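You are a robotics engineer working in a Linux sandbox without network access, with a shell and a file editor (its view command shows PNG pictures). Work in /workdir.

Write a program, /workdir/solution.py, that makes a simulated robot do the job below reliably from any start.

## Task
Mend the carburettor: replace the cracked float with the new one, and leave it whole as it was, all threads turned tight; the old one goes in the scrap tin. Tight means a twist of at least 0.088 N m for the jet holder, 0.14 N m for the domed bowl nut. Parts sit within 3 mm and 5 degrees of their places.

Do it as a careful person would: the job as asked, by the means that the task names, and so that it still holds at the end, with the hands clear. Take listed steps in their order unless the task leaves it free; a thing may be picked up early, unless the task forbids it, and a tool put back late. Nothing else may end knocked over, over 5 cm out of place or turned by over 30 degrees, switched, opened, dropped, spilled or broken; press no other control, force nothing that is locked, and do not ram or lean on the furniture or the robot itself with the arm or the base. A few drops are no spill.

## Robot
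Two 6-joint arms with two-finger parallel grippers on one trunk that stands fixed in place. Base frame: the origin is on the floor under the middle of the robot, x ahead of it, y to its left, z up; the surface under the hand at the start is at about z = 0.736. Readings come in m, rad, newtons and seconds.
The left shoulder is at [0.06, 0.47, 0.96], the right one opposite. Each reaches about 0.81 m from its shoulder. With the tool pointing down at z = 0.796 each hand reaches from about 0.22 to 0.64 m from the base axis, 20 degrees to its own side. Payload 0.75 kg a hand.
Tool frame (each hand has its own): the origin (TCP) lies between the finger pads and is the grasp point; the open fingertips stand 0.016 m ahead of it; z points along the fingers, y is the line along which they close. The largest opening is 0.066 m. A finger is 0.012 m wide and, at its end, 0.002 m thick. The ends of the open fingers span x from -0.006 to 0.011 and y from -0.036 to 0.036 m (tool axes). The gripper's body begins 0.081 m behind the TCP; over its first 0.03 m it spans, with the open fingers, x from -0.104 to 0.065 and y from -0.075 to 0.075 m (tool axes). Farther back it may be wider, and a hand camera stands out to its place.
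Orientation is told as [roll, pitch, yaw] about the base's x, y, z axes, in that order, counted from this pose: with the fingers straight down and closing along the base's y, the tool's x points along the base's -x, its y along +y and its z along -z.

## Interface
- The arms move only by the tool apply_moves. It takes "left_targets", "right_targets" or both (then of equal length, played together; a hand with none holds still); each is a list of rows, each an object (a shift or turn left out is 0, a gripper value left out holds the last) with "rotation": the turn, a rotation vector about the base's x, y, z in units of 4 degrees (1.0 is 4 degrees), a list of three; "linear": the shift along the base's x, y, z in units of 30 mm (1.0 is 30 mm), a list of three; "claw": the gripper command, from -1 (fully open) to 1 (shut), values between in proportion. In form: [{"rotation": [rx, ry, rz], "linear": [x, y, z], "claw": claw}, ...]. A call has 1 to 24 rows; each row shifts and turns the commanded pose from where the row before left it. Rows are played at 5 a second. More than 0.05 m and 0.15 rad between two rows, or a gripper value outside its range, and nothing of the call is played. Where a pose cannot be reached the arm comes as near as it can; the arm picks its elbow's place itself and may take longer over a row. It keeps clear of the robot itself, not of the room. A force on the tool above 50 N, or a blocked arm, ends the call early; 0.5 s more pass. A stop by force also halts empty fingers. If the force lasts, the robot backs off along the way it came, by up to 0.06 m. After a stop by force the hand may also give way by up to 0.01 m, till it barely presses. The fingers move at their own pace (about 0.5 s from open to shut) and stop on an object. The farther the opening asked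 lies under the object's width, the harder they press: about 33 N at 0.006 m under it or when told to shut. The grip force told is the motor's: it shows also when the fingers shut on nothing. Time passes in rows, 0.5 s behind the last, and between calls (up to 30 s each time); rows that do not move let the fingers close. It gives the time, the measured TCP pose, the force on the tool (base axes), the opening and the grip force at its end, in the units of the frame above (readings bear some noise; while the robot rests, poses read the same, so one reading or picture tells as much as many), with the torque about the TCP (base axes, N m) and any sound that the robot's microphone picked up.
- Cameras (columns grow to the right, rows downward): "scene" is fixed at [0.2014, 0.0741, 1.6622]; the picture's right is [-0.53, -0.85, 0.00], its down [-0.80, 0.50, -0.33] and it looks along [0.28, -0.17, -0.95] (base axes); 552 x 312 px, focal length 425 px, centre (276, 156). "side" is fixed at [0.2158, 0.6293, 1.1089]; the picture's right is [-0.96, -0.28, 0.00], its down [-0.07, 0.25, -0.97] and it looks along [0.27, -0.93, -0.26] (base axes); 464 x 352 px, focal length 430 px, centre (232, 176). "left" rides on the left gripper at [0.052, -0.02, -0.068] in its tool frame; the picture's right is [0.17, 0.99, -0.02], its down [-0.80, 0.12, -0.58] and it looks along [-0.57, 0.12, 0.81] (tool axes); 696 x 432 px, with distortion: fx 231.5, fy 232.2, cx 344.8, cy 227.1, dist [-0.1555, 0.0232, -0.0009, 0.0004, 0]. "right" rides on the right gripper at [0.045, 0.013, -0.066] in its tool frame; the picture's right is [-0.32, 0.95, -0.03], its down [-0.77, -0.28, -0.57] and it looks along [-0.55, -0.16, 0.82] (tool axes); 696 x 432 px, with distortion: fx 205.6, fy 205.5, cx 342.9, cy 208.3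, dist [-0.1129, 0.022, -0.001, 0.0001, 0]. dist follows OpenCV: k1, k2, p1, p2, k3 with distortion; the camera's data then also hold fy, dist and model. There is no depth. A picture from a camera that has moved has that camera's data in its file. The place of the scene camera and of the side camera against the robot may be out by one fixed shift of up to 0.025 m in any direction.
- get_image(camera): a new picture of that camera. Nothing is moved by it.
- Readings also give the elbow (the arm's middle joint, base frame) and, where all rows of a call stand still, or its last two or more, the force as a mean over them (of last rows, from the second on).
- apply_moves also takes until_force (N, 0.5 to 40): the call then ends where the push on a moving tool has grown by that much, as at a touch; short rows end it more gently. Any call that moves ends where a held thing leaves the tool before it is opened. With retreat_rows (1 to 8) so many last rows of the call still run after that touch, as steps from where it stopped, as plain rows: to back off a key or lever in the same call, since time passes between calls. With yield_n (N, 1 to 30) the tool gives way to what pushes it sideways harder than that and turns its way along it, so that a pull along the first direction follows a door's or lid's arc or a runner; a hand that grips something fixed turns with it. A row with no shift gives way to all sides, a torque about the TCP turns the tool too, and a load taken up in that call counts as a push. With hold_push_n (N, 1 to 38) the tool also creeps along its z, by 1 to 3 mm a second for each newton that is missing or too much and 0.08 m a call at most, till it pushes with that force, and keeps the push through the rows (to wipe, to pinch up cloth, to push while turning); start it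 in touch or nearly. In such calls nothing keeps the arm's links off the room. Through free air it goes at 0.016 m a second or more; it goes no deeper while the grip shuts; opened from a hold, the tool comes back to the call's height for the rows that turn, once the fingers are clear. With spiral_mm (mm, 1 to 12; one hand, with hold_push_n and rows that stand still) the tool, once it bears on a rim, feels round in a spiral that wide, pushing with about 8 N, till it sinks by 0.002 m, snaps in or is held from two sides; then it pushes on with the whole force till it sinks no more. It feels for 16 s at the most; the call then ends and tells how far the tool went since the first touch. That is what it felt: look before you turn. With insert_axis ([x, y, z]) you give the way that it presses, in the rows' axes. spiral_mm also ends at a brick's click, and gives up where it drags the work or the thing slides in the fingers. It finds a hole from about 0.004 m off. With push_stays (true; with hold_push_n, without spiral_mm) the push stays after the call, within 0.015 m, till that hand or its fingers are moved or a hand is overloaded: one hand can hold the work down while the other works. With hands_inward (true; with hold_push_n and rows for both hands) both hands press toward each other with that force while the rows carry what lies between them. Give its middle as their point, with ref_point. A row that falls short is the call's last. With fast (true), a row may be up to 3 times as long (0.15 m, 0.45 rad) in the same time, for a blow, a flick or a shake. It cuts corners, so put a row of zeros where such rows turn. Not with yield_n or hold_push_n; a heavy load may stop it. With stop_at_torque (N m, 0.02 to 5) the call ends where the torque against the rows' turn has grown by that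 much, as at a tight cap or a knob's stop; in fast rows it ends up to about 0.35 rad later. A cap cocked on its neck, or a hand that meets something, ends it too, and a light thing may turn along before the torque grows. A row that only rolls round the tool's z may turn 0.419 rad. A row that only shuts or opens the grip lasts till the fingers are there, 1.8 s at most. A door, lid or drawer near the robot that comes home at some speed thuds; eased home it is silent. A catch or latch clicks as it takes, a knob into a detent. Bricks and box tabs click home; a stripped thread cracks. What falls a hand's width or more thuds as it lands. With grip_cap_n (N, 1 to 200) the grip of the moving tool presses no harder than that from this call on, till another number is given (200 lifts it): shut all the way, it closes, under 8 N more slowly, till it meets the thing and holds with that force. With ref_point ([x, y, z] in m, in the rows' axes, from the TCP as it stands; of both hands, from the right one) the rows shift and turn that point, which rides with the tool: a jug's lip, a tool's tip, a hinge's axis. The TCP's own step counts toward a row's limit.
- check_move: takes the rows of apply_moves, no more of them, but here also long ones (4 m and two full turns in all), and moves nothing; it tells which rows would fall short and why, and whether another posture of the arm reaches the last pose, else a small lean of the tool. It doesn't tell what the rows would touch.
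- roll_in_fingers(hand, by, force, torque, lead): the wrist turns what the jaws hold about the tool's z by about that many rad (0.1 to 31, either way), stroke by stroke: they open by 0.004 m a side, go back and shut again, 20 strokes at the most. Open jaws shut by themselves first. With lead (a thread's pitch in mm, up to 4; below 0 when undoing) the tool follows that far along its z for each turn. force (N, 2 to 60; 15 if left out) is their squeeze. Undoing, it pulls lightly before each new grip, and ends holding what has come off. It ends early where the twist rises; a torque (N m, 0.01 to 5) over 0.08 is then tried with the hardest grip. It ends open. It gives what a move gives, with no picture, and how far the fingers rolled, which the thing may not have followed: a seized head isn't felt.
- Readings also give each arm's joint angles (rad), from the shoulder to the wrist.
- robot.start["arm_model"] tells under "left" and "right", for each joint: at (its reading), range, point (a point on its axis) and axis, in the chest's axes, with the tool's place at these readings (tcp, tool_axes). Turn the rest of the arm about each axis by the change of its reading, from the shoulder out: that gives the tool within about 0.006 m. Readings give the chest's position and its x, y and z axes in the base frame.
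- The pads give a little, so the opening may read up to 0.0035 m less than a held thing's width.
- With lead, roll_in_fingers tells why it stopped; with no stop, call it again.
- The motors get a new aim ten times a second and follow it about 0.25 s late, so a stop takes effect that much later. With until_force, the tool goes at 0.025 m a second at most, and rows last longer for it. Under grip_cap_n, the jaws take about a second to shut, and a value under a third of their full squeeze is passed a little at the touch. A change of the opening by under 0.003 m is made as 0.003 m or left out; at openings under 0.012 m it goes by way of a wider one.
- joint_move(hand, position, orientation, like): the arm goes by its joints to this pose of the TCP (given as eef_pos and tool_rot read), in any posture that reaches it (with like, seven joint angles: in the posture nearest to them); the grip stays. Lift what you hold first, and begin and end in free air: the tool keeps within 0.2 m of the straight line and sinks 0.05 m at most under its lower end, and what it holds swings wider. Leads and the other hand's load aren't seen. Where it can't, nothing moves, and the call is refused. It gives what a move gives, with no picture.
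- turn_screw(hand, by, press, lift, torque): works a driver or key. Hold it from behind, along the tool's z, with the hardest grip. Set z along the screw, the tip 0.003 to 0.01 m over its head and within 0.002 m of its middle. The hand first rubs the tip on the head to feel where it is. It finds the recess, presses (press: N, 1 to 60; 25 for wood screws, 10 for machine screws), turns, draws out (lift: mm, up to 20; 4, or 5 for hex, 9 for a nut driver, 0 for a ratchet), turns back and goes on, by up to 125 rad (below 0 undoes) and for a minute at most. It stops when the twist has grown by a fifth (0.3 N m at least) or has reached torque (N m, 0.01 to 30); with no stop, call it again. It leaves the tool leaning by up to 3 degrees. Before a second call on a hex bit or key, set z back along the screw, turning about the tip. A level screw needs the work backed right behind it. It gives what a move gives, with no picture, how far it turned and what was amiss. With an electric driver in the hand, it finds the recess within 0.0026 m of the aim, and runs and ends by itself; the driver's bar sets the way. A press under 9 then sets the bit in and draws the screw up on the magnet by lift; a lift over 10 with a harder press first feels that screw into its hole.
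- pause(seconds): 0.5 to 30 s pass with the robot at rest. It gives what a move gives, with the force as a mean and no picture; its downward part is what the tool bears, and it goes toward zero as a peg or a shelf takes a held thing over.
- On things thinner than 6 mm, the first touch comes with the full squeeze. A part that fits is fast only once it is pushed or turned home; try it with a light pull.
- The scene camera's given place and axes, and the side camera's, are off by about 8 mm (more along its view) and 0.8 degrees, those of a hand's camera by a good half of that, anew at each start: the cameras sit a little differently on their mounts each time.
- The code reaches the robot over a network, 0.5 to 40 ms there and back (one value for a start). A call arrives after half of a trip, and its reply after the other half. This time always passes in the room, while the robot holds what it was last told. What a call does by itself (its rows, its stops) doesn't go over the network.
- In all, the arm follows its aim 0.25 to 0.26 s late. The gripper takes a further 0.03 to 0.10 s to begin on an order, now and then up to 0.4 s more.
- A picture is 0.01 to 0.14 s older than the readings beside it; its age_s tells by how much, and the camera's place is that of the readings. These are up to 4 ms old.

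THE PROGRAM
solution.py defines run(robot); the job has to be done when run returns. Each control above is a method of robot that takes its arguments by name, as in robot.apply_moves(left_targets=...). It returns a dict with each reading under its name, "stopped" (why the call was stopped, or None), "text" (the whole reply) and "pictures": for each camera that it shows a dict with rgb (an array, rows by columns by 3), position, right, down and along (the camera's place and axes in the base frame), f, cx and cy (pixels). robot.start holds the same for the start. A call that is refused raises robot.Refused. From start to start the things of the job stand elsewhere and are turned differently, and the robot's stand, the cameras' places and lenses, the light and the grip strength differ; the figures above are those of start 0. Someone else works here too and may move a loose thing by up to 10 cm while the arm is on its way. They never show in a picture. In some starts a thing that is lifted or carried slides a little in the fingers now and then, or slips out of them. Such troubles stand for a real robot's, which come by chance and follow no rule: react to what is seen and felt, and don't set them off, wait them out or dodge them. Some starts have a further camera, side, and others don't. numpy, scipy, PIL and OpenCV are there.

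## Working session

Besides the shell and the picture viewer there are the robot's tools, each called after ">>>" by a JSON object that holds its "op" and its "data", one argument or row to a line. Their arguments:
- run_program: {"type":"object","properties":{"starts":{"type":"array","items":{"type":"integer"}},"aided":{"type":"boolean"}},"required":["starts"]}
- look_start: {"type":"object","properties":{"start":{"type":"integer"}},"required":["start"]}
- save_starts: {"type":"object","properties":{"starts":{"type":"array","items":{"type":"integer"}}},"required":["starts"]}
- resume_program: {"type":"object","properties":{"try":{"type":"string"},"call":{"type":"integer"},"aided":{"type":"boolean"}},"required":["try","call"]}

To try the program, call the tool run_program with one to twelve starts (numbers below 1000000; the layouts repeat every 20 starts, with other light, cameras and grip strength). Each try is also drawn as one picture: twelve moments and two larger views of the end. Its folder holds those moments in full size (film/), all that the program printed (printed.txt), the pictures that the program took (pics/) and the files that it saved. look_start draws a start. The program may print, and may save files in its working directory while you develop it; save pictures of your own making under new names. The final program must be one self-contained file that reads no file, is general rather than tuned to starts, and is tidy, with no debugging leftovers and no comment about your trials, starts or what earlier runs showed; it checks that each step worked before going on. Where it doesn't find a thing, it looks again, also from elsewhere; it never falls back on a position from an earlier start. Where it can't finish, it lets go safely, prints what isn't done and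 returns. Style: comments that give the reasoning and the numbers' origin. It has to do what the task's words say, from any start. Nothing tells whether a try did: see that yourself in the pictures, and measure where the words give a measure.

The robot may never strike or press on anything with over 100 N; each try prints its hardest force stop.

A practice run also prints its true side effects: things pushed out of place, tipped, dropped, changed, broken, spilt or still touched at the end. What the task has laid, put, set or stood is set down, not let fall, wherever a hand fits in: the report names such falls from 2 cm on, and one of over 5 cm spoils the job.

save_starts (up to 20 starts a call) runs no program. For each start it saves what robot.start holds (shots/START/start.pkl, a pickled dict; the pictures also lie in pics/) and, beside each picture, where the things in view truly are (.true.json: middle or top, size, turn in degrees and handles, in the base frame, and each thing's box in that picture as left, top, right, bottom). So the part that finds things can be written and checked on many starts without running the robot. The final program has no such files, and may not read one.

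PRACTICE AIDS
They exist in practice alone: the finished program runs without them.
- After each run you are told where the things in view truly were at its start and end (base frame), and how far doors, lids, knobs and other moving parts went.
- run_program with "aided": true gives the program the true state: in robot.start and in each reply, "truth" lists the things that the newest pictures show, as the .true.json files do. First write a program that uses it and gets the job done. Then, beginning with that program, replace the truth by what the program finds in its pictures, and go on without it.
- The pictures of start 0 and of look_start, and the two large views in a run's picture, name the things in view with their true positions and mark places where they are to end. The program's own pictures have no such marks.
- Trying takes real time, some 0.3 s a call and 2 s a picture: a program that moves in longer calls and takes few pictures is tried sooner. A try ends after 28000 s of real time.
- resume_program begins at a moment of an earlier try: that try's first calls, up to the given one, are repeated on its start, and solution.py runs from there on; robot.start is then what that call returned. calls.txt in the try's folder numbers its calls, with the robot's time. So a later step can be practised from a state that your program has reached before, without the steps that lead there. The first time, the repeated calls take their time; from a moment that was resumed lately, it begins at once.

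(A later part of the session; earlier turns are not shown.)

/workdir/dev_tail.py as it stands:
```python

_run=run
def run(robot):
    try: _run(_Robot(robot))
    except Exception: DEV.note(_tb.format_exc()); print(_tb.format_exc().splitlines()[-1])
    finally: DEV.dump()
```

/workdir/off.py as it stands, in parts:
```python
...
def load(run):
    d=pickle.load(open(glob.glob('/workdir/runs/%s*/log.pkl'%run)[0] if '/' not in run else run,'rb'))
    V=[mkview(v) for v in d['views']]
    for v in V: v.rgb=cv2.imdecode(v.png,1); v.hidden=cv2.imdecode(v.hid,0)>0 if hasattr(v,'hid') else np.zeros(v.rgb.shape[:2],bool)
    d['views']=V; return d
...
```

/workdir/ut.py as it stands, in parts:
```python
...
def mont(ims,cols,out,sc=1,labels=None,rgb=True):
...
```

```bash
cd /workdir && sed -n 420,600p src/60_job.py; cat build.py; ls; ls runs | tail -20
```

```text
                return False
            line[:2] = arm.p[:2]
        return False

    def put_on(self, arm, part, lean):
        DEV.mark("put " + part.name)  #dev
        R = arm.attitude(self.foot, 2.6 if part.turns else 0.0, lean)       # wound back for a long first stroke
        self.travel(arm, arm.within_reach(self.foot + UP * (STUD_TOP * self.mm + 0.016), R, 0.2), R)
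        DEV.snap(arm)  #dev
        if not self.thread_on(arm, part, R):
            raise Mishap("the %s did not go over the stud" % part.name)
        if part.turns:
            self.screw_down(arm, part)
        else:
            self.let_go(arm, part, "stud")
        part.home = True

    # ------------------------------------------------------------ threads

    def regrip(self, arm, part, end, squeeze):
        """Open, roll by whole sixths toward one end (+1, -1) of the wrist's range, centre and grip again."""
        arm.release(part.opening + 0.004)
        arm.roll(end * SIXTH * np.floor((ROLL_END - end * arm.aim[5]) / SIXTH), fast=True)
        goal = part.place + UP * part.hold
        arm.settle(goal, arm.upright(), 0.0008)
        arm.steady()
        arm.grip(squeeze)
        DEV.st(arm, goal, "regrip")  #dev
        if abs(arm.width - part.width) > 0.004:
            raise Mishap("the fingers missed the %s" % part.name)

    def face_flats(self, arm, part):
        """Feel the hexagon's width at three angles and turn the fingers to where it is least."""
        widths = []
        for _ in range(3):
            arm.grip(10)
            widths.append(arm.width)
            arm.release(part.opening)
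            arm.roll(SIXTH / 3)
        widest = np.angle(np.dot(widths, np.exp(2j * np.pi * np.arange(3) / 3))) / 6
        DEV.note("flats", np.array(widths) * 1e3, widest)  #dev
        arm.roll(widest - SIXTH / 2)

    def unscrew(self, arm, part):
        arm.release(part.opening)
        arm.creep(part.place + UP * part.hold, arm.upright())
        arm.steady()
        self.face_flats(arm, part)
        turns, start, free = 0.0, part.place[2], self.seat(part)[2] + part.turns * PITCH
        while turns < part.turns + 4:
            self.regrip(arm, part, 1, part.squeeze if turns else HARD_GRIP)
            if not turns:
                arm.bear(8)         # keeps the loose body from turning along while the thread breaks free
            before = arm.q[5]
            arm.roll(-ROLL_END - arm.aim[5])
            turns += (before - arm.q[5]) / (2 * np.pi)
            part.place[2] = min(start + turns * PITCH, free)
            DEV.st(arm, self.seat(part), "undone", turns)  #dev
            arm.bear(1)
            if turns > part.turns + 0.9:
                arm.carry(part)
                DEV.snap(arm)  #dev
                if self.draw_off(arm, arm.upright()):
                    return
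                arm.bear(0)
                arm.carry(None)
        raise Mishap("the %s does not come off" % part.name)

    def screw_down(self, arm, part):
        """Run the nut down its thread, in short steps near the end, till the twist rises; then tighten it."""
        turns, twists = 0.0, []
        part.place, part.on = self.seat(part) + UP * part.turns * PITCH, "stud"
        arm.carry(None)
        while turns < part.turns + 3:
            arm.bear(5)
            while arm.aim[5] < ROLL_END - 0.2:
                step = min(0.4 if turns < part.turns - 1.5 else 0.14, ROLL_END - 0.1 - arm.aim[5])
                arm.roll(step)
                turns += step / (2 * np.pi)
                part.place = self.seat(part) + UP * max(part.turns - turns, 0) * PITCH
                twists.append(arm.moment[2])
                idle = np.median(twists)                    # what the wrist's own friction reads
                if len(twists) > 4 and twists[-1] > idle + 0.06 and arm.twist() > idle + 0.06:
                    DEV.note("snug after", turns, np.array(twists[-4:]) - idle, arm.moment[2] - idle, idle)  #dev
                    return self.tighten(arm, part, idle)
            DEV.st(arm, self.seat(part), "done up", turns, np.array(twists[-20:]).max())  #dev
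            arm.bear(1)
            self.regrip(arm, part, -1, part.squeeze)
        raise Mishap("the %s does not get tight" % part.name)

    def tighten(self, arm, part, idle):
        """Go 0.07 N m past the figure asked, over twice the reading's error, and hold the loose body down."""
        part.place = self.seat(part)
        arm.bear(1)
        self.regrip(arm, part, -1, HARD_GRIP)
        arm.bear(12)
        twists = [0.0]
        while min(twists[-2:]) < part.torque + 0.07 and len(twists) < 18:       # 0.008 N m more for each degree
            arm.roll(0.04, rest=0)
            twists.append(arm.twist() - idle)
        DEV.note("twists", np.array(twists))  #dev
        DEV.st(arm, self.seat(part), "tight")  #dev
        arm.bear(1)
        DEV.snap(arm)  #dev
        if min(twists[-2:]) < part.torque + 0.03:
            raise Mishap("the %s does not get tight" % part.name)
        self.rise(arm, part)

    # ------------------------------------------------------------ the steps

    def back_off(self, part):
        """Get the hand out of a mishap: put down what it still holds, else just open and rise."""
        arm = self.working
        if arm.load:
            lean = np.arcsin(norm(arm.R[:2, 2]))
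            if norm((arm.p - self.foot) * LEVEL) < 0.03:
                arm.bear(0)
                if not self.draw_off(arm, arm.R):
                    return self.let_go(arm, part, "stud")
            self.set_down(arm, part, lean if lean > 0.05 else 0.0, "table")
        else:
            self.rise(arm, part)

    def move(self, name, to):
        """Bring a part to the table, the tin or the stud, and see that it is there; go on from wherever it is."""
        part, reason = self.parts[name], "the %s does not stay in its place" % name
        for _ in range(8):
            self.locate_body(self.main)
            goals = {"table": [], "tin": [self.tin], "stud": [self.seat(part)]}[to]
            arm, lean = self.route(part, [part.place] + goals)
            if arm is not self.main or lean:
                self.locate_body(arm, lean)
            try:
                (self.take_off if part.on == "stud" else self.pick_up)(arm, part, lean)
                if to == "stud":
                    self.put_on(arm, part, lean)
                else:
                    self.set_down(arm, part, lean, to)
            except Mishap as mishap:
                reason = str(mishap)
                DEV.note("MISHAP", reason, arm.p * 1e3)  #dev
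                DEV.snap(arm)  #dev
                self.back_off(part)
            if norm((part.place - self.foot) * LEVEL) > 0.03 or not self.inspect(self.main, part):
                self.look_for(arm, part, lean)
            if part.on == to and (part.home or to != "stud"):
                return
        raise Trouble(reason)


OUTER_PARTS = ["domed nut", "washer", "bowl", "jet holder", "baffle"]
STEPS = ([(name, "table") for name in OUTER_PARTS] + [("cracked float", "tin"), ("new float", "stud")]
         + [(name, "stud") for name in reversed(OUTER_PARTS)])


def run(robot):
    job = Job(robot)
    job.survey()
    for n, step in enumerate(STEPS):
        DEV.checkpoint(job, n)  #dev
        job.move(*step)
    job.withdraw()
    DEV.note("DONE")  #dev
import sys,glob,re
mode=sys.argv[1]
files=sorted(glob.glob('/workdir/src/*.py'))
s=''.join(open(f).read()+'\n' for f in files)
if mode=='final':
    s=''.join(l for l in s.splitlines(True) if not l.rstrip().endswith('#dev'))
    s=re.sub(r'\n{4,}','\n\n\n',s).rstrip()+'\n'; assert 'DEV' not in s
else:
    for f in sys.argv[2:]:
        if f.endswith('.py'): s+='\n'+open(f).read(); continue
        import pickle,base64,numpy as np
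        run,key=(f.split(':')+['state'])[:2]
        d=pickle.load(open(glob.glob('/workdir/runs/%s*/log.pkl'%run)[0],'rb'))['data']; S=dict(d[key]); st=dict(d.get('start0',d['start']))
        st['pictures']={k:{**p,'rgb':np.zeros((2,2,3),np.uint8)} for k,p in st['pictures'].items()}; S['start']=st
        s+='\nSTATE=%r\n'%base64.b64encode(pickle.dumps(S))
    s=open('/workdir/dev_head.py').read()+s+open('/workdir/dev_tail.py').read()
compile(s,'s','exec'); open('/workdir/solution.py','w').write(s); print(len(s.splitlines()),'lines')
base.py
build.py
calls.py
dev_head.py
dev_tail.py
fitm.py
lib.py
mont.py
moved.py
off.py
old_vision.py
pics
resume.py
runs
sfm.py
shots
solution.py
src
src_v1
start0
t_b.py
t_bare.py
t_cal.py
t_f.py
t_fit.py
t_g.py
t_o.py
t_p.py
t_plan.py
t_r.py
t_stud.py
t_tin.py
t_v.py
tab.py
ut.py
x1.py
x_common.py
019_start35
019_start8
020_start100
020_start101
020_start102
020_start103
020_start104
020_start106
020_start113
020_start114
020_start117
020_start35
020_start5
020_start8
021_start113
021_start114
021_start117
021_start35
021_start5
021_start8
```

```bash
cd /workdir && cat src/40_vision.py; cat calls.py; cat off.py
```

```text
# ---------------------------------------------------------------- finding things

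# Slices through a finger, measured in the hand camera: z, least x, greatest x, thickness.
FINGER = [(0.0155, -0.003, 0.009, 0.005), (0.0, -0.008, 0.014, 0.016), (-0.02, -0.014, 0.019, 0.030),
          (-0.04, -0.020, 0.024, 0.040), (-0.06, -0.026, 0.026, 0.045)]


def tint(view, a, b):
    """Log ratio of two colour channels: it does not change with the light's strength."""
    return np.log((view.rgb[..., a] + np.float32(12)) / (view.rgb[..., b] + np.float32(12)))


def contrasts(rgb):
    """Log brightness and two tints; the tints count more, because shadows do not change them."""
    red, green, blue = np.moveaxis(np.log(rgb + np.float32(12)), 2, 0)
    return np.dstack([green, 2.5 * (red - green), 2.5 * (blue - green)])


def sample(image, pixels):
    pixels = np.asarray(pixels, np.float32)
    return cv2.remap(image, pixels, None, cv2.INTER_LINEAR, borderValue=(np.nan,) * 4)


def laid(views, images, grid):
    """The views' mean of some measure over a grid of points, and how many views see each point."""
    layers = np.array([sample(np.where(v.hidden, np.float32(np.nan), i), v.project(grid)) for v, i in zip(views, images)])
    seen = np.isfinite(layers).sum(0)
    return (np.nansum(layers, 0) / np.maximum(seen, 1)).astype(np.float32), seen


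def ring_mean(image, inner, outer):
    reach = np.arange(-int(outer), int(outer) + 1)
    radius = np.hypot(reach[:, None], reach)
    kernel = ((radius >= inner) & (radius <= outer)).astype(np.float32)
    return cv2.filter2D(image, -1, kernel / kernel.sum())


def find_carburettor(views, table):
    """The washer's place: a warm spot (brass, red) amid bare steel, 0.137 m above a blue foot."""
    step, low, high = 0.002, (0.2, -0.35), (0.62, 0.35)
    warmth = [tint(view, 0, 2) for view in views]
    blue, _ = laid(views, [np.clip(-w / 0.25, 0, 1) for w in warmth], level_grid(low, high, step, table + 0.01))
    best = (0, None)
    for z in table + np.arange(0.119, 0.156, 0.006):
        grid = level_grid(low, high, step, z)
        warm, seen = laid(views, [np.clip(w, 0.1, 1.0) for w in warmth], grid)
        spot = np.maximum(ring_mean(warm, 0, 0.009 / step) - ring_mean(warm, 0.015 / step, 0.022 / step), 0)
        score = spot * np.minimum(ring_mean(blue, 0.02 / step, 0.05 / step) / 0.1, 1) * (seen >= 3)
        if score.max() > best[0]:
            best = score.max(), grid.reshape(-1, 3)[score.argmax()]
            DEV.score(score)  #dev
    return best


def best_rectangle(image, grid, allowed, size, weight):
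    """Score, centre and yaw of the rectangle that fits a plan best; weight is told the distance outside its sides."""
    step, best = grid[1, 0, 0] - grid[0, 0, 0], (-1, None, 0)
    reach = step * int((norm(size) / 2 + 0.012) / step)
    cells = level_grid((-reach, -reach), (reach + step / 2,) * 2, step, 0)
    for yaw in np.radians(np.arange(0, 180, 3)):
        kernel = weight(outside(cells, 0, yaw, size))
        score = np.where(allowed, cv2.filter2D(image, -1, kernel / np.abs(kernel).sum()), -1)
        if score.max() > best[0]:
            best = score.max(), grid.reshape(-1, 3)[score.argmax()], yaw
    return best


def outside(points, centre, yaw, size):
    """How far points lie outside a rectangle (negative within)."""
    return (np.abs((points - centre) @ turn(UP * yaw)) - size / 2)[..., :2].max(-1)


def find_tin(views, centre, radius, size):
    """Score (up to 1), centre and yaw of the red rectangle within radius of centre."""
    redness = [tint(view, 0, 1) for view in views]
    # Most of a picture is wood, and the tin's tint is 0.3 or more above the wood's.
    wood = np.percentile(np.hstack([red[~view.hidden][::20] for red, view in zip(redness, views)]), 65)
    redness = [np.clip((red - np.float32(wood + 0.2)) / 0.1, -1, 1) for red in redness]
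    grid = level_grid(centre[:2] - radius - 0.08, centre[:2] + radius + 0.08, 0.002, centre[2])
    # Under the tin, the pictures are red both at the foot's and at the rim's height.
    red = np.minimum(laid(views, redness, grid)[0], laid(views, redness, grid + UP * size[2])[0])
    return best_rectangle(red, grid, norm(grid - centre) <= radius, size,
                          lambda beyond: np.where(beyond < 0, 1.0, -0.5 * (beyond < 0.01)))


class Plan:
    """The table seen from straight above, pieced together from one hand's views."""

    STEP = 0.002

    def __init__(self, views, level):
        self.views, self.grid = views, level_grid((0.1, -0.75), (0.7, 0.75), self.STEP, level)
        layers = np.sort([sample(np.where(view.hidden[..., None], np.float32(np.nan), view.rgb),
                                 view.project(self.grid)) for view in views], axis=0)
        # A brightish one of the views at each point is free of the arm's moving shadow.
        rgb = np.take_along_axis(layers, np.isfinite(layers).sum(0, keepdims=True) * 3 // 5, 0)[0]
        self.colour = contrasts(cv2.medianBlur(np.nan_to_num(rgb).astype(np.uint8), 7))     # without the planks' seams

    def board(self, near, size):
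        """Centre, yaw and size of the parts board, found by its outline."""
        outline = np.minimum(norm(cv2.morphologyEx(self.colour, cv2.MORPH_GRADIENT, np.ones((3, 3)))) / 0.16, 1)
        _, centre, yaw = best_rectangle(outline, self.grid, norm(self.grid - near) < 0.2, size,
                                        lambda beyond: np.where(abs(beyond) < 0.003, 1.0, -0.3 * (abs(beyond) < 0.012)))
        return centre, yaw, size

    def room(self):
        """Points of the table, and how far each is from its edge and from all that is not wood."""
        # The top is where the views agree on the grain; the 17 cells of that test reach past its edge.
        agreed = blur(np.sort(grain(self.views, self.grid)[2], axis=0)[-2] > 0.45, 4) > 0.5
        regions = ndimage.label(ndimage.binary_erosion(agreed, iterations=12))[0]
        largest = regions == np.bincount(regions[regions > 0]).argmax()
        top = cv2.fillConvexPoly(np.zeros(largest.shape, np.uint8), cv2.convexHull(cv2.findNonZero(np.uint8(largest))), 1)
        odd = blur(self.colour, 2) - np.median(self.colour[largest], axis=0)
        wood = (top > 0) & (odd[..., 0] < 0.4) & (norm(odd[..., 1:]) < 0.3)
        room = ndimage.distance_transform_edt(np.pad(wood, 1))[1:-1, 1:-1] * self.STEP
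        return self.grid[::5, ::5].reshape(-1, 3), room[::5, ::5].ravel()


def circles(rings, count=36):
    """Points of level circles given as (radius, height)."""
    angle = np.arange(count) * 2 * np.pi / count
    return np.vstack([np.c_[r * np.cos(angle), r * np.sin(angle), np.full(count, h)] for r, h in rings])


def cover(view, solids):
    """Mask of what convex solids, given by their corners, hide in a view."""
    mask = np.zeros(view.rgb.shape[:2], np.uint8)
    for corners in solids:
        pixels = view.project(corners)
        pixels = pixels[pixels[:, 0] > -999].round().astype(np.int32)
        if len(pixels) > 2:
            cv2.fillConvexPoly(mask, cv2.convexHull(pixels), 1)
    return mask > 0


def finger_solids(width):
    """The two fingers in the tool frame, as short pieces because the lens bends straight edges."""
    slices = [np.array([(x, side * (width / 2 + y), z) for x in (x0, x1) for y in (-0.0005, thick)])
              for side in (-1, 1) for z, x0, x1, thick in FINGER]
    return [np.vstack(slices[n:n + 2]) for n in range(len(slices)) if (n + 1) % len(FINGER)]


def measure(view, quality):
    """A picture of one quality, scaled so that a clear edge is a step of about 1."""
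    red, green, blue = np.moveaxis(np.log(blur(view.rgb, 0.6) + 12), 2, 0)
    image = {"red": lambda: (red - green) / 0.3,
             "brass": lambda: ((red + green) / 2 - blue) / 0.4,
             "not red": lambda: (2 * green - red - blue) / 0.6,
             "grey": lambda: (blue - red) / 0.2,
             "light": lambda: blue / 0.4,
             "dark": lambda: -red / 0.4,
             "any": lambda: contrasts(blur(view.rgb, 0.6)) / 0.4}[quality]()
    image[view.hidden] = np.nan
    return image


ROUND = circles([(1, 0)], 48)


def silhouette(view, centres, rings, facing):
    """For solids of stacked rings at these centres: the outline's points and whether each one is used.

    facing is the range of the cosine between a point's outward direction and the way to the camera.
    """
    radius, height = np.transpose(rings)
    to_camera = view.C - centres
    toward = to_camera @ ROUND.T
    growth = to_camera[:, 2, None, None] / (to_camera[:, 2, None, None] - height)
    ring = np.argmax(growth * radius - (growth - 1) * toward[:, :, None], axis=2)
    points = centres[:, None] + radius[ring][:, :, None] * ROUND + height[ring][:, :, None] * UP
    cosine = toward / (norm(to_camera[:, :2])[:, None] + 1e-9)
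    return points, (cosine >= facing[0]) & (cosine <= facing[1])


def search(views, rims, centre, radius, step=0.0012):
    """Places within radius of centre, and how well the rims fit the pictures there (0 to 1)."""
    places = level_grid(centre[:2] - radius, centre[:2] + radius, step, centre[2]).reshape(-1, 3)
    places = places[norm(places - centre) <= radius]
    total, count = np.zeros((2, len(places)))
    for view, (rings, quality, facing) in itertools.product(views, rims):
        image = measure(view, quality)
        for some in np.array_split(np.arange(len(places)), len(places) // 8000 + 1):
            points, used = silhouette(view, places[some], rings, facing)
            points, used, outward = points[:, ::2], used[:, ::2], ROUND[::2] * 1.2 * step
            fall = sample(image, view.project(points - outward)) - sample(image, view.project(points + outward))
            fall = np.where(used, np.clip(norm(fall) - 0.15 if fall.ndim == 3 else fall, -1, 1), np.nan)
            total[some] += np.nansum(fall, 1) / np.maximum(used.sum(1), 1)
            count[some] += np.isfinite(fall).sum(1) / np.maximum(used.sum(1), 1)
    return places, total / np.maximum(count, len(rims) * max(0.7, 0.3 * len(views)))


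def fit(views, rims, centre, spread, reach=0.003):
    """Move and widen the rims till they lie where the pictures fall off most steeply.

    spread tells how well x, y, z and the radius are known beforehand.
    Gives the centre and the share of the visible outline that lies on an edge.
    """
    images = [[measure(view, quality) for _, quality, _ in rims] for view in views]
    x, spread = np.zeros(4), np.array(spread)
    for narrowing in (1, 0.7, 0.5, 0.35, 0.35):
        rows = []
        for view, pictures in zip(views, images):
            pixel = norm(centre - view.C) / view.K[0, 0]
            span = max(2.5, narrowing * reach / pixel)
            along = np.arange(-span - 1, span + 1.01, 0.125) * pixel
            for (rings, _, facing), image in zip(rims, pictures):
                (points,), (used,) = silhouette(view, (centre + x[:3])[None], rings, facing)
                line = sample(image, view.project(points[:, None] + (x[3] + along)[:, None] * ROUND[:, None]))
                fall = line[:, :-16] - line[:, 16:]
                fall = norm(fall) if fall.ndim == 3 else fall
                used = used & np.isfinite(fall[:, fall.shape[1] // 2])
                fall = np.nan_to_num(fall)
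                edge = along[fall.argmax(1) + 8]
                sight = view.C - points
                J = np.c_[ROUND[:, :2], -np.sum(sight * ROUND, 1) / sight[:, 2], np.ones(len(ROUND))]
                rows.append(np.c_[J / pixel, (edge + J @ x) / pixel, np.clip(fall.max(1) / 0.6, 0, 1),
                                  np.full(len(J), 0.4 * span)][used])
                DEV.rim(view, points[used], ROUND[used], x[3], edge[used], fall.max(1)[used], narrowing)  #dev
        rows = np.vstack(rows)
        J, (seen, strength, tolerance) = rows[:, :4], rows[:, 4:].T
        for _ in range(4):
            weight = (strength / (1 + ((seen - J @ x) / tolerance) ** 2)) ** 2
            x = np.linalg.solve(J.T * weight @ J + np.diag(spread ** -2.0), J.T * weight @ seen)
    DEV.fitted(x)  #dev
    return centre + x[:3], np.sum((np.abs(seen - J @ x) < 1.5) & (strength > 0.4)) / max(len(J), 8)
from off import *
d=load(sys.argv[1]); a,b=int(sys.argv[2]),int(sys.argv[3]); ref=None
f1=lambda v,k=1,n=1:'['+' '.join('%.*f'%(n,x*k) for x in v)+']'
for i in range(a,min(b,len(d['calls'])),int(sys.argv[4]) if len(sys.argv)>4 else 1):
    k=d['calls'][i]
    if 'p' not in k: continue
    p=k['p']
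    if ref is None: ref=p; print('ref',f1(ref,1e3))
    print(i+1,f1(p-ref,1e3),'t',f1(k['R'][:2,2],57.3),'r%.2f w%.1f g%.0f'%(k['q'][5],k['w']*1e3,k['g']),'F',f1(k['f']),'%.2f'%k['m'][2],f1(k['lead'],1e3,0) if 'lead' in k else '',(k['reply']['stopped'] or '')[30:60])
import glob,pickle,sys,time,types
src=''.join(open(f).read() for f in sorted(glob.glob('/workdir/src/*.py')))
class _D:
    def __getattr__(s,k): return lambda *a,**k:None
DEV=_D()
exec(compile(src,'SRC','exec'))
from ut import *
np.set_printoptions(suppress=True,linewidth=200,precision=2)
def mkview(d):
    v=View.__new__(View); v.__dict__.update(d); return v
def truth(t): return {o['name']:o for o in t if 'centre' in o}
def load(run):
    d=pickle.load(open(glob.glob('/workdir/runs/%s*/log.pkl'%run)[0] if '/' not in run else run,'rb'))
    V=[mkview(v) for v in d['views']]
    for v in V: v.rgb=cv2.imdecode(v.png,1); v.hidden=cv2.imdecode(v.hid,0)>0 if hasattr(v,'hid') else np.zeros(v.rgb.shape[:2],bool)
    d['views']=V; return d
def crop(v,p,n=120,S=3):
    c=v.project(p); return cv2.resize(cv2.getRectSubPix(v.rgb,(n,n),tuple(map(float,np.clip(c,0,[695,431])))),None,fx=S,fy=S,interpolation=cv2.INTER_CUBIC)
```

```bash
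cd /workdir && cat dev_head.py dev_tail.py resume.py; tail -22 runs/021_start5/notes.txt; echo; tail -22 runs/021_start113/notes.txt; echo; tail -12 runs/021_start117/notes.txt
```

```text
import pickle as _pk, traceback as _tb, time as _time, base64 as _b64, zlib as _zl
class _Dev:
    def __init__(s): s.calls=[]; s.views=[]; s.notes=[]; s.data={}; s.tag=''
    def __getattr__(s,k): return lambda *a,**k:None
    def note(s,*a):
        import numpy as np
        with np.printoptions(suppress=True,precision=2,linewidth=200):
            s.notes.append('%4d '%len(s.calls)+' '.join(('%.4g'%x if isinstance(x,float) else str(x)) for x in a))
    def view(s,v,arm): v.call=len(s.calls); v.tag=s.tag; v.side=arm.side; v.p=arm.tcp; v.pt=arm.p; v.Rt=arm.R; v.width=arm.width; v.load=arm.load and arm.load.name; s.views.append(v)
    def snap(s,arm):
        if 'truth' not in s.data['start']: return
        arm.look(); T=[o for o in s.calls[-1]['reply'].get('truth',[]) if 'centre' in o]; key=s.tag.split()[-1]
        s.note('     T',*['%s %s y%.0f t%s'%(o['name'][-9:],[round(x*1e3) for x in o['centre']],o['yaw'],o.get('tilt')) for o in T if o['name'].endswith('body') or key in o['name'].replace('bowl nut','nut').replace('float bowl','bowl')])
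    def st(s,a,c,*x):
        f1=lambda v,k=1,n=1:'['+' '.join('%.*f'%(n,x*k) for x in v)+']'
        s.note(*x,f1(a.p-c,1e3),'w%.1f'%(a.width*1e3),'F%.0f'%a.force[2],a.reply.get('sound',''))
    def checkpoint(s,job,n):
        def flat(o): return {k:v for k,v in o.__dict__.items() if k not in('robot','kin','reply','load','arms','parts','main','working','last_round')}
        s.keep('cp%d'%n,_pk.loads(_pk.dumps(dict(n=n,job=flat(job),arms=[(flat(a),a.kin.origin) for a in job.arms],parts={k:flat(p) for k,p in job.parts.items()},main=job.arms.index(job.main),working=job.arms.index(job.working)))))
        s.note('CP',n)
    def mark(s,t): s.tag=t; s.note('==',t)
    def keep(s,k,v): s.data[k]=v
    def took(s,arm):
        if s.calls and hasattr(arm,"aim"): s.calls[-1].update(side=arm.side,p=arm.p,R=arm.R,q=arm.q,w=arm.width,g=arm.squeeze,f=arm.force,m=arm.moment,lead=arm.kin.pose(arm.aim)[0]-arm.kin.pose(arm.motors)[0],lag=arm.aim-arm.motors)
    def dump(s):
        import cv2
        V=[{**{k:x for k,x in v.__dict__.items() if k not in('rgb','hidden')},'hid':cv2.imencode('.png',v.hidden.astype('uint8'))[1],'png':cv2.imencode('.jpg',v.rgb,[cv2.IMWRITE_JPEG_QUALITY,98,cv2.IMWRITE_JPEG_SAMPLING_FACTOR,cv2.IMWRITE_JPEG_SAMPLING_FACTOR_444])[1]} for v in s.views]
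        _pk.dump(dict(calls=s.calls,views=V,data=s.data),open('log.pkl','wb')); open('notes.txt','w').write('\n'.join(s.notes)+'\n')
DEV=_Dev()
class _Robot:
    def __init__(s,r): s._r=r; s.start=r.start; s.Refused=r.Refused; DEV.keep('start',dict(r.start))
    def __getattr__(s,k):
        def f(**a):
            r=getattr(s._r,k)(**a)
            DEV.calls.append(dict(name=k,tag=DEV.tag,args={x:(len(y) if x.endswith('targets') else y) for x,y in a.items()},reply={x:y for x,y in r.items() if x!='pictures'}))
            return r
        return f

_run=run
def run(robot):
    try: _run(_Robot(robot))
    except Exception: DEV.note(_tb.format_exc()); print(_tb.format_exc().splitlines()[-1])
    finally: DEV.dump()
def restore(robot):
    S=_pk.loads(_b64.b64decode(STATE)); robot.start={**S['start'],**robot.start,'pictures':S['start']['pictures']}
    job=Job(robot); job.__dict__.update(S['job']); r=robot.pause(seconds=.5)
    job.parts={}
    for k,d in S['parts'].items():
        p=job.parts[k]=Part(k,job.mm,**PARTS[k]); p.__dict__.update({x:y for x,y in d.items() if x in('place','on','home')})
    for a,(d,o) in zip(job.arms,S['arms']): a.__dict__.update(d); a.kin.move(o); a.take(r)
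    job.main,job.working=job.arms[S['main']],job.arms[S['working']]
    DEV.keep('start0',S['start']); return job,S['n']
def run(robot):
    job,n0=restore(robot)
    for n,step in enumerate(STEPS):
        if n0<=n<globals().get('UPTO',99): DEV.checkpoint(job,n); job.move(*step)
    job.withdraw(); DEV.note('DONE')
  File "solution.py", line 1476, in run
    try: _run(_Robot(robot))
         ~~~~^^^^^^^^^^^^^^^
  File "solution.py", line 1469, in run
    job.move(*step)
    ~~~~~~~~^^^^^^^
  File "solution.py", line 1453, in move
    self.look_for(arm, part, lean)
    ~~~~~~~~~~~~~^^^^^^^^^^^^^^^^^
  File "solution.py", line 1092, in look_for
    for view, offset in self.vantages(arm, part.place, 0.0, lean):
                        ~~~~~~~~~~~~~^^^^^^^^^^^^^^^^^^^^^^^^^^^^
  File "solution.py", line 1070, in vantages
    self.travel(arm, self.overhead(arm, spot, R), R, None if arm.load else FULL_OPENING)
    ~~~~~~~~~~~^^^^^^^^^^^^^^^^^^^^^^^^^^^^^^^^^^^^^^^^^^^^^^^^^^^^^^^^^^^^^^^^^^^^^^^^^
  File "solution.py", line 1137, in travel
    arm.glide(place, R, pace=0.012)
    ~~~~~~~~~^^^^^^^^^^^^^^^^^^^^^^
  File "solution.py", line 341, in glide
    raise Mishap("the %s arm was stopped on its way" % self.side)
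<run_path>.Mishap: the right arm was stopped on its way


  File "solution.py", line 1469, in run
    job.move(*step)
    ~~~~~~~~^^^^^^^
  File "solution.py", line 1442, in move
    (self.take_off if part.on == "stud" else self.pick_up)(arm, part, lean)
    ~~~~~~~~~~~~~~~~~~~~~~~~~~~~~~~~~~~~~~~~~~~~~~~~~~~~~~^^^^^^^^^^^^^^^^^
  File "solution.py", line 1278, in take_off
    return self.unscrew(arm, part)
           ~~~~~~~~~~~~^^^^^^^^^^^
  File "solution.py", line 1359, in unscrew
    self.regrip(arm, part, 1, part.squeeze if turns else HARD_GRIP)
    ~~~~~~~~~~~^^^^^^^^^^^^^^^^^^^^^^^^^^^^^^^^^^^^^^^^^^^^^^^^^^^^
  File "solution.py", line 1331, in regrip
    arm.roll(end * SIXTH * np.floor((ROLL_END - end * arm.aim[5]) / SIXTH), fast=True)
    ~~~~~~~~^^^^^^^^^^^^^^^^^^^^^^^^^^^^^^^^^^^^^^^^^^^^^^^^^^^^^^^^^^^^^^^^^^^^^^^^^^
  File "solution.py", line 346, in roll
    return self.play(pieces * [np.r_[np.zeros(5), angle / pieces]], **options)
           ~~~~~~~~~^^^^^^^^^^^^^^^^^^^^^^^^^^^^^^^^^^^^^^^^^^^^^^^^^^^^^^^^^^
  File "solution.py", line 296, in play
    raise Trouble("the %s arm did not follow its command" % self.side)
<run_path>.Trouble: the right arm did not follow its command


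    job.move(*step)
    ~~~~~~~~^^^^^^^
  File "solution.py", line 1446, in move
    self.set_down(arm, part, lean, to)
    ~~~~~~~~~~~~~^^^^^^^^^^^^^^^^^^^^^
  File "solution.py", line 1240, in set_down
    place = self.tin + UP * TIN_FLOOR * self.mm if on == "tin" else self.parking_spot(arm, part, lean)
                                                                    ~~~~~~~~~~~~~~~~~^^^^^^^^^^^^^^^^^
  File "solution.py", line 1189, in parking_spot
    raise Trouble("there is no free place for the %s" % part.name)
<run_path>.Trouble: there is no free place for the bowl
```

```bash
cd /workdir && grep -v "^  \+\(File\|[a-z~(]\)" runs/021_start5/notes.txt | tail -22 | cut -c1-220; python3 calls.py 021_start5 770 790
```

```text
 642      T ttor body [317, -75, 809] y-86 t0 loat bowl [316, -76, 846] y-87 t0
 670 drawn True [0.1 0.0 0.2] w54.1 F-2 
 671      T ttor body [317, -75, 809] y-86 t0 loat bowl [317, -76, 914] y-87 t0
 671 == set bowl
 678      T ttor body [317, -75, 809] y-86 t0 loat bowl [395, -620, 790] y-167 t0
 703 down [0.9 -0.5 -3.5] w54.1 F8 
 707 released [0.3 1.1 -0.0] w66.0 F-1 
 724      T ttor body [317, -75, 809] y-86 t0 loat bowl [395, -621, 762] y-167 t0
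 727 seen [-1.62  1.67  3.44] 0.5648 0.4486
 727 seen [-1.62  1.7   3.44] 0.5694 0.4699
 733 seen [0.92 1.96 3.44] 0.4208 0.294
 733 seen [0.87 1.96 3.44] 0.4147 0.2976
 739 seen [-1.09  3.49  3.44] 0.3962 0.3033
 739 seen [-1.06  3.51  3.44] 0.4003 0.3165
 749 seen [-3.45  3.25  3.44] 0.3763 0.2824
 749 seen [-3.47  3.34  3.44] 0.3871 0.27
 755 seen [14.57 -8.14  3.44] 0.3392 0.2719
 755 seen [14.66 -8.01  3.44] 0.3723 0.2778
 784 STOP stopped in row 3 (right hand): the force on the tool passed its limit at 51 N (the readings are from after the stop); the commanded pose is now the measured one
 784 Traceback (most recent call last):
<run_path>.Mishap: the right arm was stopped on its way

ref [349.0 -704.9 923.0]
771 [0.0 0.0 0.0] t [-0.2 0.0] r0.03 w66.0 g0 F [-9.9 22.4 1.9] 0.90 [-2 -14 6] 
772 [0.0 0.0 0.0] t [-0.2 0.0] r0.03 w66.0 g0 F [-11.3 22.7 1.1] 0.92 [-2 -14 6] 
773 [0.0 0.0 0.0] t [-0.2 0.0] r0.03 w66.0 g0 F [-10.6 22.9 0.4] 0.89 [-2 -14 6] 
774 [0.3 0.2 0.0] t [-0.2 0.1] r0.03 w66.0 g0 F [-6.6 19.8 3.5] 0.84 [-3 -14 7] 
775 [0.3 0.2 0.0] t [-0.2 0.1] r0.03 w66.0 g0 F [-6.7 19.7 3.2] 0.84 [-3 -14 7] 
776 [0.3 0.2 0.0] t [-0.2 0.1] r0.03 w66.0 g0 F [-7.8 19.6 3.2] 0.88 [-3 -14 7] 
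777 [0.4 0.3 0.1] t [-0.1 0.1] r0.03 w66.0 g0 F [-7.8 22.0 2.1] 0.87 [-3 -14 7] 
778 [0.4 0.3 0.1] t [-0.1 0.1] r0.03 w66.0 g0 F [-8.7 20.9 1.6] 0.90 [-3 -14 8] 
779 [0.4 0.6 0.3] t [-0.2 0.2] r0.03 w66.0 g0 F [-10.5 22.4 -0.2] 0.80 [-3 -15 8] 
780 [0.4 0.6 0.3] t [-0.2 0.2] r0.03 w66.0 g0 F [-9.8 22.0 0.3] 0.81 [-3 -15 8] 
781 [0.4 0.6 0.3] t [-0.2 0.2] r0.03 w66.0 g0 F [-10.1 23.2 -1.2] 0.84 [-3 -15 8] 
782 [0.4 0.6 0.3] t [-0.2 0.2] r0.03 w66.0 g0 F [-9.1 21.1 -1.6] 0.84 [-3 -15 8] 
783 [0.4 0.6 0.3] t [-0.2 0.2] r0.03 w66.0 g0 F [-8.5 22.8 -1.5] 0.84 [-3 -15 8] 
784 [-1.5 -0.7 0.6] t [-0.3 0.4] r-0.01 w66.0 g0 F [0.0 1.8 1.3] 0.06 [-4 -27 2]  the force on the tool passed 
```

```bash
cd /workdir && grep -v "^  \+\(File\|[a-z~(]\)" runs/021_start113/notes.txt | tail -16 | cut -c1-220; python3 calls.py 021_start113 905 920; python3 - <<'E'
from off import *
d=load('021_start113')
for k in d['calls'][-3:]: print(k['name'],k['args'],k['reply']['text'][:900],'\n')
E
```

```text
 778 == take jet holder
 815 flats [18.7 17.3 17. ] 0.02768
 833 regrip [0.3 0.2 -0.5] w16.0 F2 
 840 undone 0.8887 [0.2 -0.1 2.0] w15.6 F13 
 865 regrip [0.1 -0.4 0.8] w16.0 F1 
 867 undone 1.72 [0.5 0.4 8.7] w16.0 F3 
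 868 STOP stopped in row 2 (right hand): the held thing left the tool; the commanded pose is now the measured one
 888 regrip [-0.1 0.6 -1.5] w16.0 F-1 
 889 STOP stopped in row 6 (right hand): the held thing left the tool; the commanded pose is now the measured one
 889 undone 1.837 [-0.3 0.2 16.5] w5.4 F-3 
 910 regrip [0.5 0.5 -1.7] w16.0 F0 
 912 undone 2.716 [0.9 0.2 4.2] w16.0 F5 
 913 STOP stopped in row 2 (right hand): the held thing left the tool; the commanded pose is now the measured one
 916 Traceback (most recent call last):
<run_path>.Trouble: the right arm did not follow its command

ref [483.0 -79.1 856.8]
906 [0.0 0.0 0.0] t [-0.6 -0.4] r2.60 w34.3 g0 F [2.3 1.9 0.3] 0.01 [1 -0 2] 
907 [0.4 0.3 2.2] t [-0.6 -0.4] r2.60 w34.3 g0 F [-5.7 -4.7 -0.7] -0.01 [1 -1 1] 
908 [0.5 0.3 2.3] t [-0.5 -0.4] r2.60 w34.3 g0 F [2.3 1.9 -0.1] -0.03 [1 -1 1] 
909 [0.9 0.6 1.0] t [-0.5 -0.2] r2.60 w34.3 g0 F [3.6 3.3 1.4] 0.03 [0 -1 -1] 
910 [0.6 0.5 0.5] t [-0.4 -0.4] r2.60 w16.0 g18 F [-6.5 -4.6 0.1] -0.01 [1 -1 -0] 
911 [0.4 -0.2 1.3] t [-3.7 0.5] r-0.81 w16.0 g17 F [-7.6 -6.5 -0.5] -0.01 [-0 0 -1] 
912 [1.1 0.1 1.1] t [-1.3 -1.2] r-2.92 w16.0 g17 F [-1.4 -0.8 5.4] -0.02 [-0 -1 -1] 
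913 [6.5 4.6 19.1] t [0.0 -2.1] r-2.92 w0.0 g14 F [-5.2 -5.2 -1.4] -0.02 [-3 -2 -5]  the held thing left the tool;
914 [6.3 4.6 15.0] t [0.2 -2.0] r-2.92 w0.0 g14 F [6.1 6.6 8.1] 0.04 [-0 -0 2] 
915 [6.4 4.7 22.2] t [0.3 -1.9] r-2.92 w35.0 g0 F [-1.0 -0.9 1.3] -0.02 [-0 -1 -5] 
916 [4.6 1.5 19.0] t [-0.1 -4.5] r-1.18 w35.0 g0 F [-1.3 -1.7 1.9] 0.00 [1 2 -2] 
apply_moves {'right_targets': 2} clock: 1168.9
left_eef_pos: [0.3006, 0.4981, 0.9982]
left_tool_rot: [0.0, 0.023, 0.119]
left_contact_force: [-0.3, 0.1, -0.9]
left_moment: [0.01, -0.09, 0.01]
left_gripper_width: 0.066
left_grip_force: 0.1
left_joint angles: [-0.115, -0.347, 0.0, 2.135, 0.0, 1.377, 0.002]
left_elbow: [0.0141, 0.465, 1.262]
right_eef_pos: [0.4846, -0.0723, 0.885]
right_tool_rot: [0.007, -0.033, -2.628]
right_contact_force: [6.1, 6.6, 8.1]
right_moment: [-0.09, 0.09, 0.04]
right_gripper_width: 0.0
right_grip_force: 13.7
right_joint angles: [0.752, 1.047, 0.0, 0.438, 0.002, 1.691, -2.902]
right_elbow: [0.2711, -0.2719, 1.059]
right joints allow a turn about the tool's z of: [5.934, 0.0]
chest position: [-0.0, -0.0001, 0.96]
chest axes: [[1.0, 0.0, 0.0001], [0.0, 1.0, 0.0], [-0.0001, 0.0, 1.0]] 

apply_moves {'right_targets': 2} clock: 1171.2
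left_eef_pos: [0.3006, 0.4981, 0.9982]
left_tool_rot: [0.0, 0.023, 0.119]
left_contact_force: [-0.6, 0.4, -0.5]
left_mean force: [-0.47, 0.01, -0.42]
left_moment: [0.02, -0.07, 0.0]
left_gripper_width: 0.066
left_grip_force: 0.0
left_joint angles: [-0.115, -0.347, 0.0, 2.135, 0.0, 1.377, 0.002]
left_elbow: [0.0141, 0.465, 1.262]
right_eef_pos: [0.4847, -0.0722, 0.8922]
right_tool_rot: [0.005, -0.03, -2.628]
right_contact_force: [-1.0, -0.9, 1.3]
right_mean force: [-0.94, -0.8, 0.49]
right_moment: [-0.04, 0.07, -0.02]
right_gripper_width: 0.035
right_grip_force: 0.0
right_joint angles: [0.752, 1.049, 0.0, 0.408, 0.002, 1.714, -2.902]
right_elbow: [0.2721, -0.272, 1.0581]
right joints allow a turn about the tool's z of: [5.934, 0.0]
chest position: [0.0001, -0.0001, 0.96]
chest axes: [[1.0, 0.0, 0.0], [0.0, 1.0, 0.0], [0.0, 0.0, 1.0]] 

apply_moves {'right_targets': 19, 'fast': True} clock: 1173.1
left_eef_pos: [0.3006, 0.4981, 0.9982]
left_tool_rot: [0.0, 0.023, 0.119]
left_contact_force: [0.2, -0.2, -1.1]
left_moment: [0.03, -0.07, -0.03]
left_gripper_width: 0.066
left_grip_force: 0.1
left_joint angles: [-0.115, -0.347, 0.0, 2.135, 0.0, 1.377, 0.002]
left_elbow: [0.0141, 0.465, 1.262]
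right_eef_pos: [0.483, -0.075, 0.8888]
right_tool_rot: [0.051, 0.051, 1.916]
right_contact_force: [-1.3, -1.7, 1.9]
right_moment: [0.03, -0.1, 0.0]
right_gripper_width: 0.035
right_grip_force: 0.0
right_joint angles: [0.759, 1.141, 0.0, 0.237, -0.026, 1.829, -1.162]
right_elbow: [0.2762, -0.265, 1.031]
right hand out of reach, approached as far as the arm can: row 7 (row 7: the arm is stretched; short by 0.002 m and 0.297 rad)
right joints allow a turn about the tool's z of: [4.189, -1.745]
chest position: [0.0001, -0.0001, 0.96]
chest axes: [[1.0, 0.0, 0.0], [0.0, 1.0, 0.0], [0.0, 0. 
```

```bash
cd /workdir && cat ut.py && python3 - <<'E'
from off import *
d=load('021_start5')
V=[v for v in d['views'] if v.call>=724]
print([v.call for v in V])
mont([v.rgb for v in V[:6]],'pics/a.png',cols=2) if 'cols' in mont.__code__.co_varnames else mont([v.rgb for v in V[:6]],2,'pics/a.png')
E
ls runs/021_start5 runs/021_start5/film
```

```text
import cv2,numpy as np
def mont(ims,cols,out,sc=1,labels=None,rgb=True):
    o=[]
    for k,im in enumerate(ims):
        im=np.clip(im,0,255).astype(np.uint8)
        if im.ndim==2: im=np.dstack([im]*3)
        im=np.ascontiguousarray(im[:,:,::-1] if rgb else im)
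        if sc!=1: im=cv2.resize(im,None,fx=sc,fy=sc,interpolation=cv2.INTER_CUBIC if sc>1 else cv2.INTER_AREA)
        if labels is not None: cv2.putText(im,str(labels[k]),(3,12),0,0.42,(0,255,255),1)
        o.append(im)
    H=max(i.shape[0] for i in o); W=max(i.shape[1] for i in o)
    M=np.zeros(((len(o)+cols-1)//cols*H,cols*W,3),np.uint8)
    for k,i in enumerate(o): M[k//cols*H:k//cols*H+i.shape[0],k%cols*W:k%cols*W+i.shape[1]]=i
    cv2.imwrite(out,M)
def plot(series,W=1300,H=200,title=''):
    im=np.full((H,W,3),255,np.uint8); S=[np.asarray(s,float) for s in series]
    lo=min(np.nanmin(s) for s in S); hi=max(np.nanmax(s) for s in S)+1e-9
    cols=[(0,0,0),(220,0,0),(0,150,0),(0,0,220),(200,120,0),(150,0,150)]
    for s,c in zip(S,cols):
        p=np.c_[50+np.arange(len(s))/max(1,len(s)-1)*(W-55),H-6-(s-lo)/(hi-lo)*(H-12)]
        cv2.polylines(im,[(p*16).astype(np.int32)],False,c,1,cv2.LINE_AA,4)
    cv2.putText(im,'%.1f'%hi,(0,14),0,.4,(0,0,0)); cv2.putText(im,'%.1f'%lo,(0,H-4),0,.4,(0,0,0)); cv2.putText(im,title,(0,H//2),0,.4,(0,0,0)); im[-1]=180
    return im
[724, 727, 733, 739, 749, 755]
runs/021_start5:
calls.txt
film
film.png
log.pkl
notes.txt
pics
printed.txt
solution.py

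runs/021_start5/film:
00_0s.png
01_41s.png
02_67s.png
03_126s.png
04_184s.png
05_254s.png
06_316s.png
07_437s.png
08_605s.png
09_784s.png
10_870s.png
11_986s.pngTraceback (most recent call last):
  File "<stdin>", line 5, in <module>
TypeError: mont() got multiple values for argument 'cols'
```

```bash
cd /workdir && python3 - <<'E'
from off import *
d=load('021_start5')
V=[v for v in d['views'] if v.call>=724]
mont([v.rgb for v in V[:6]],2,'pics/a.png')
E
```

```text
(no output)
```

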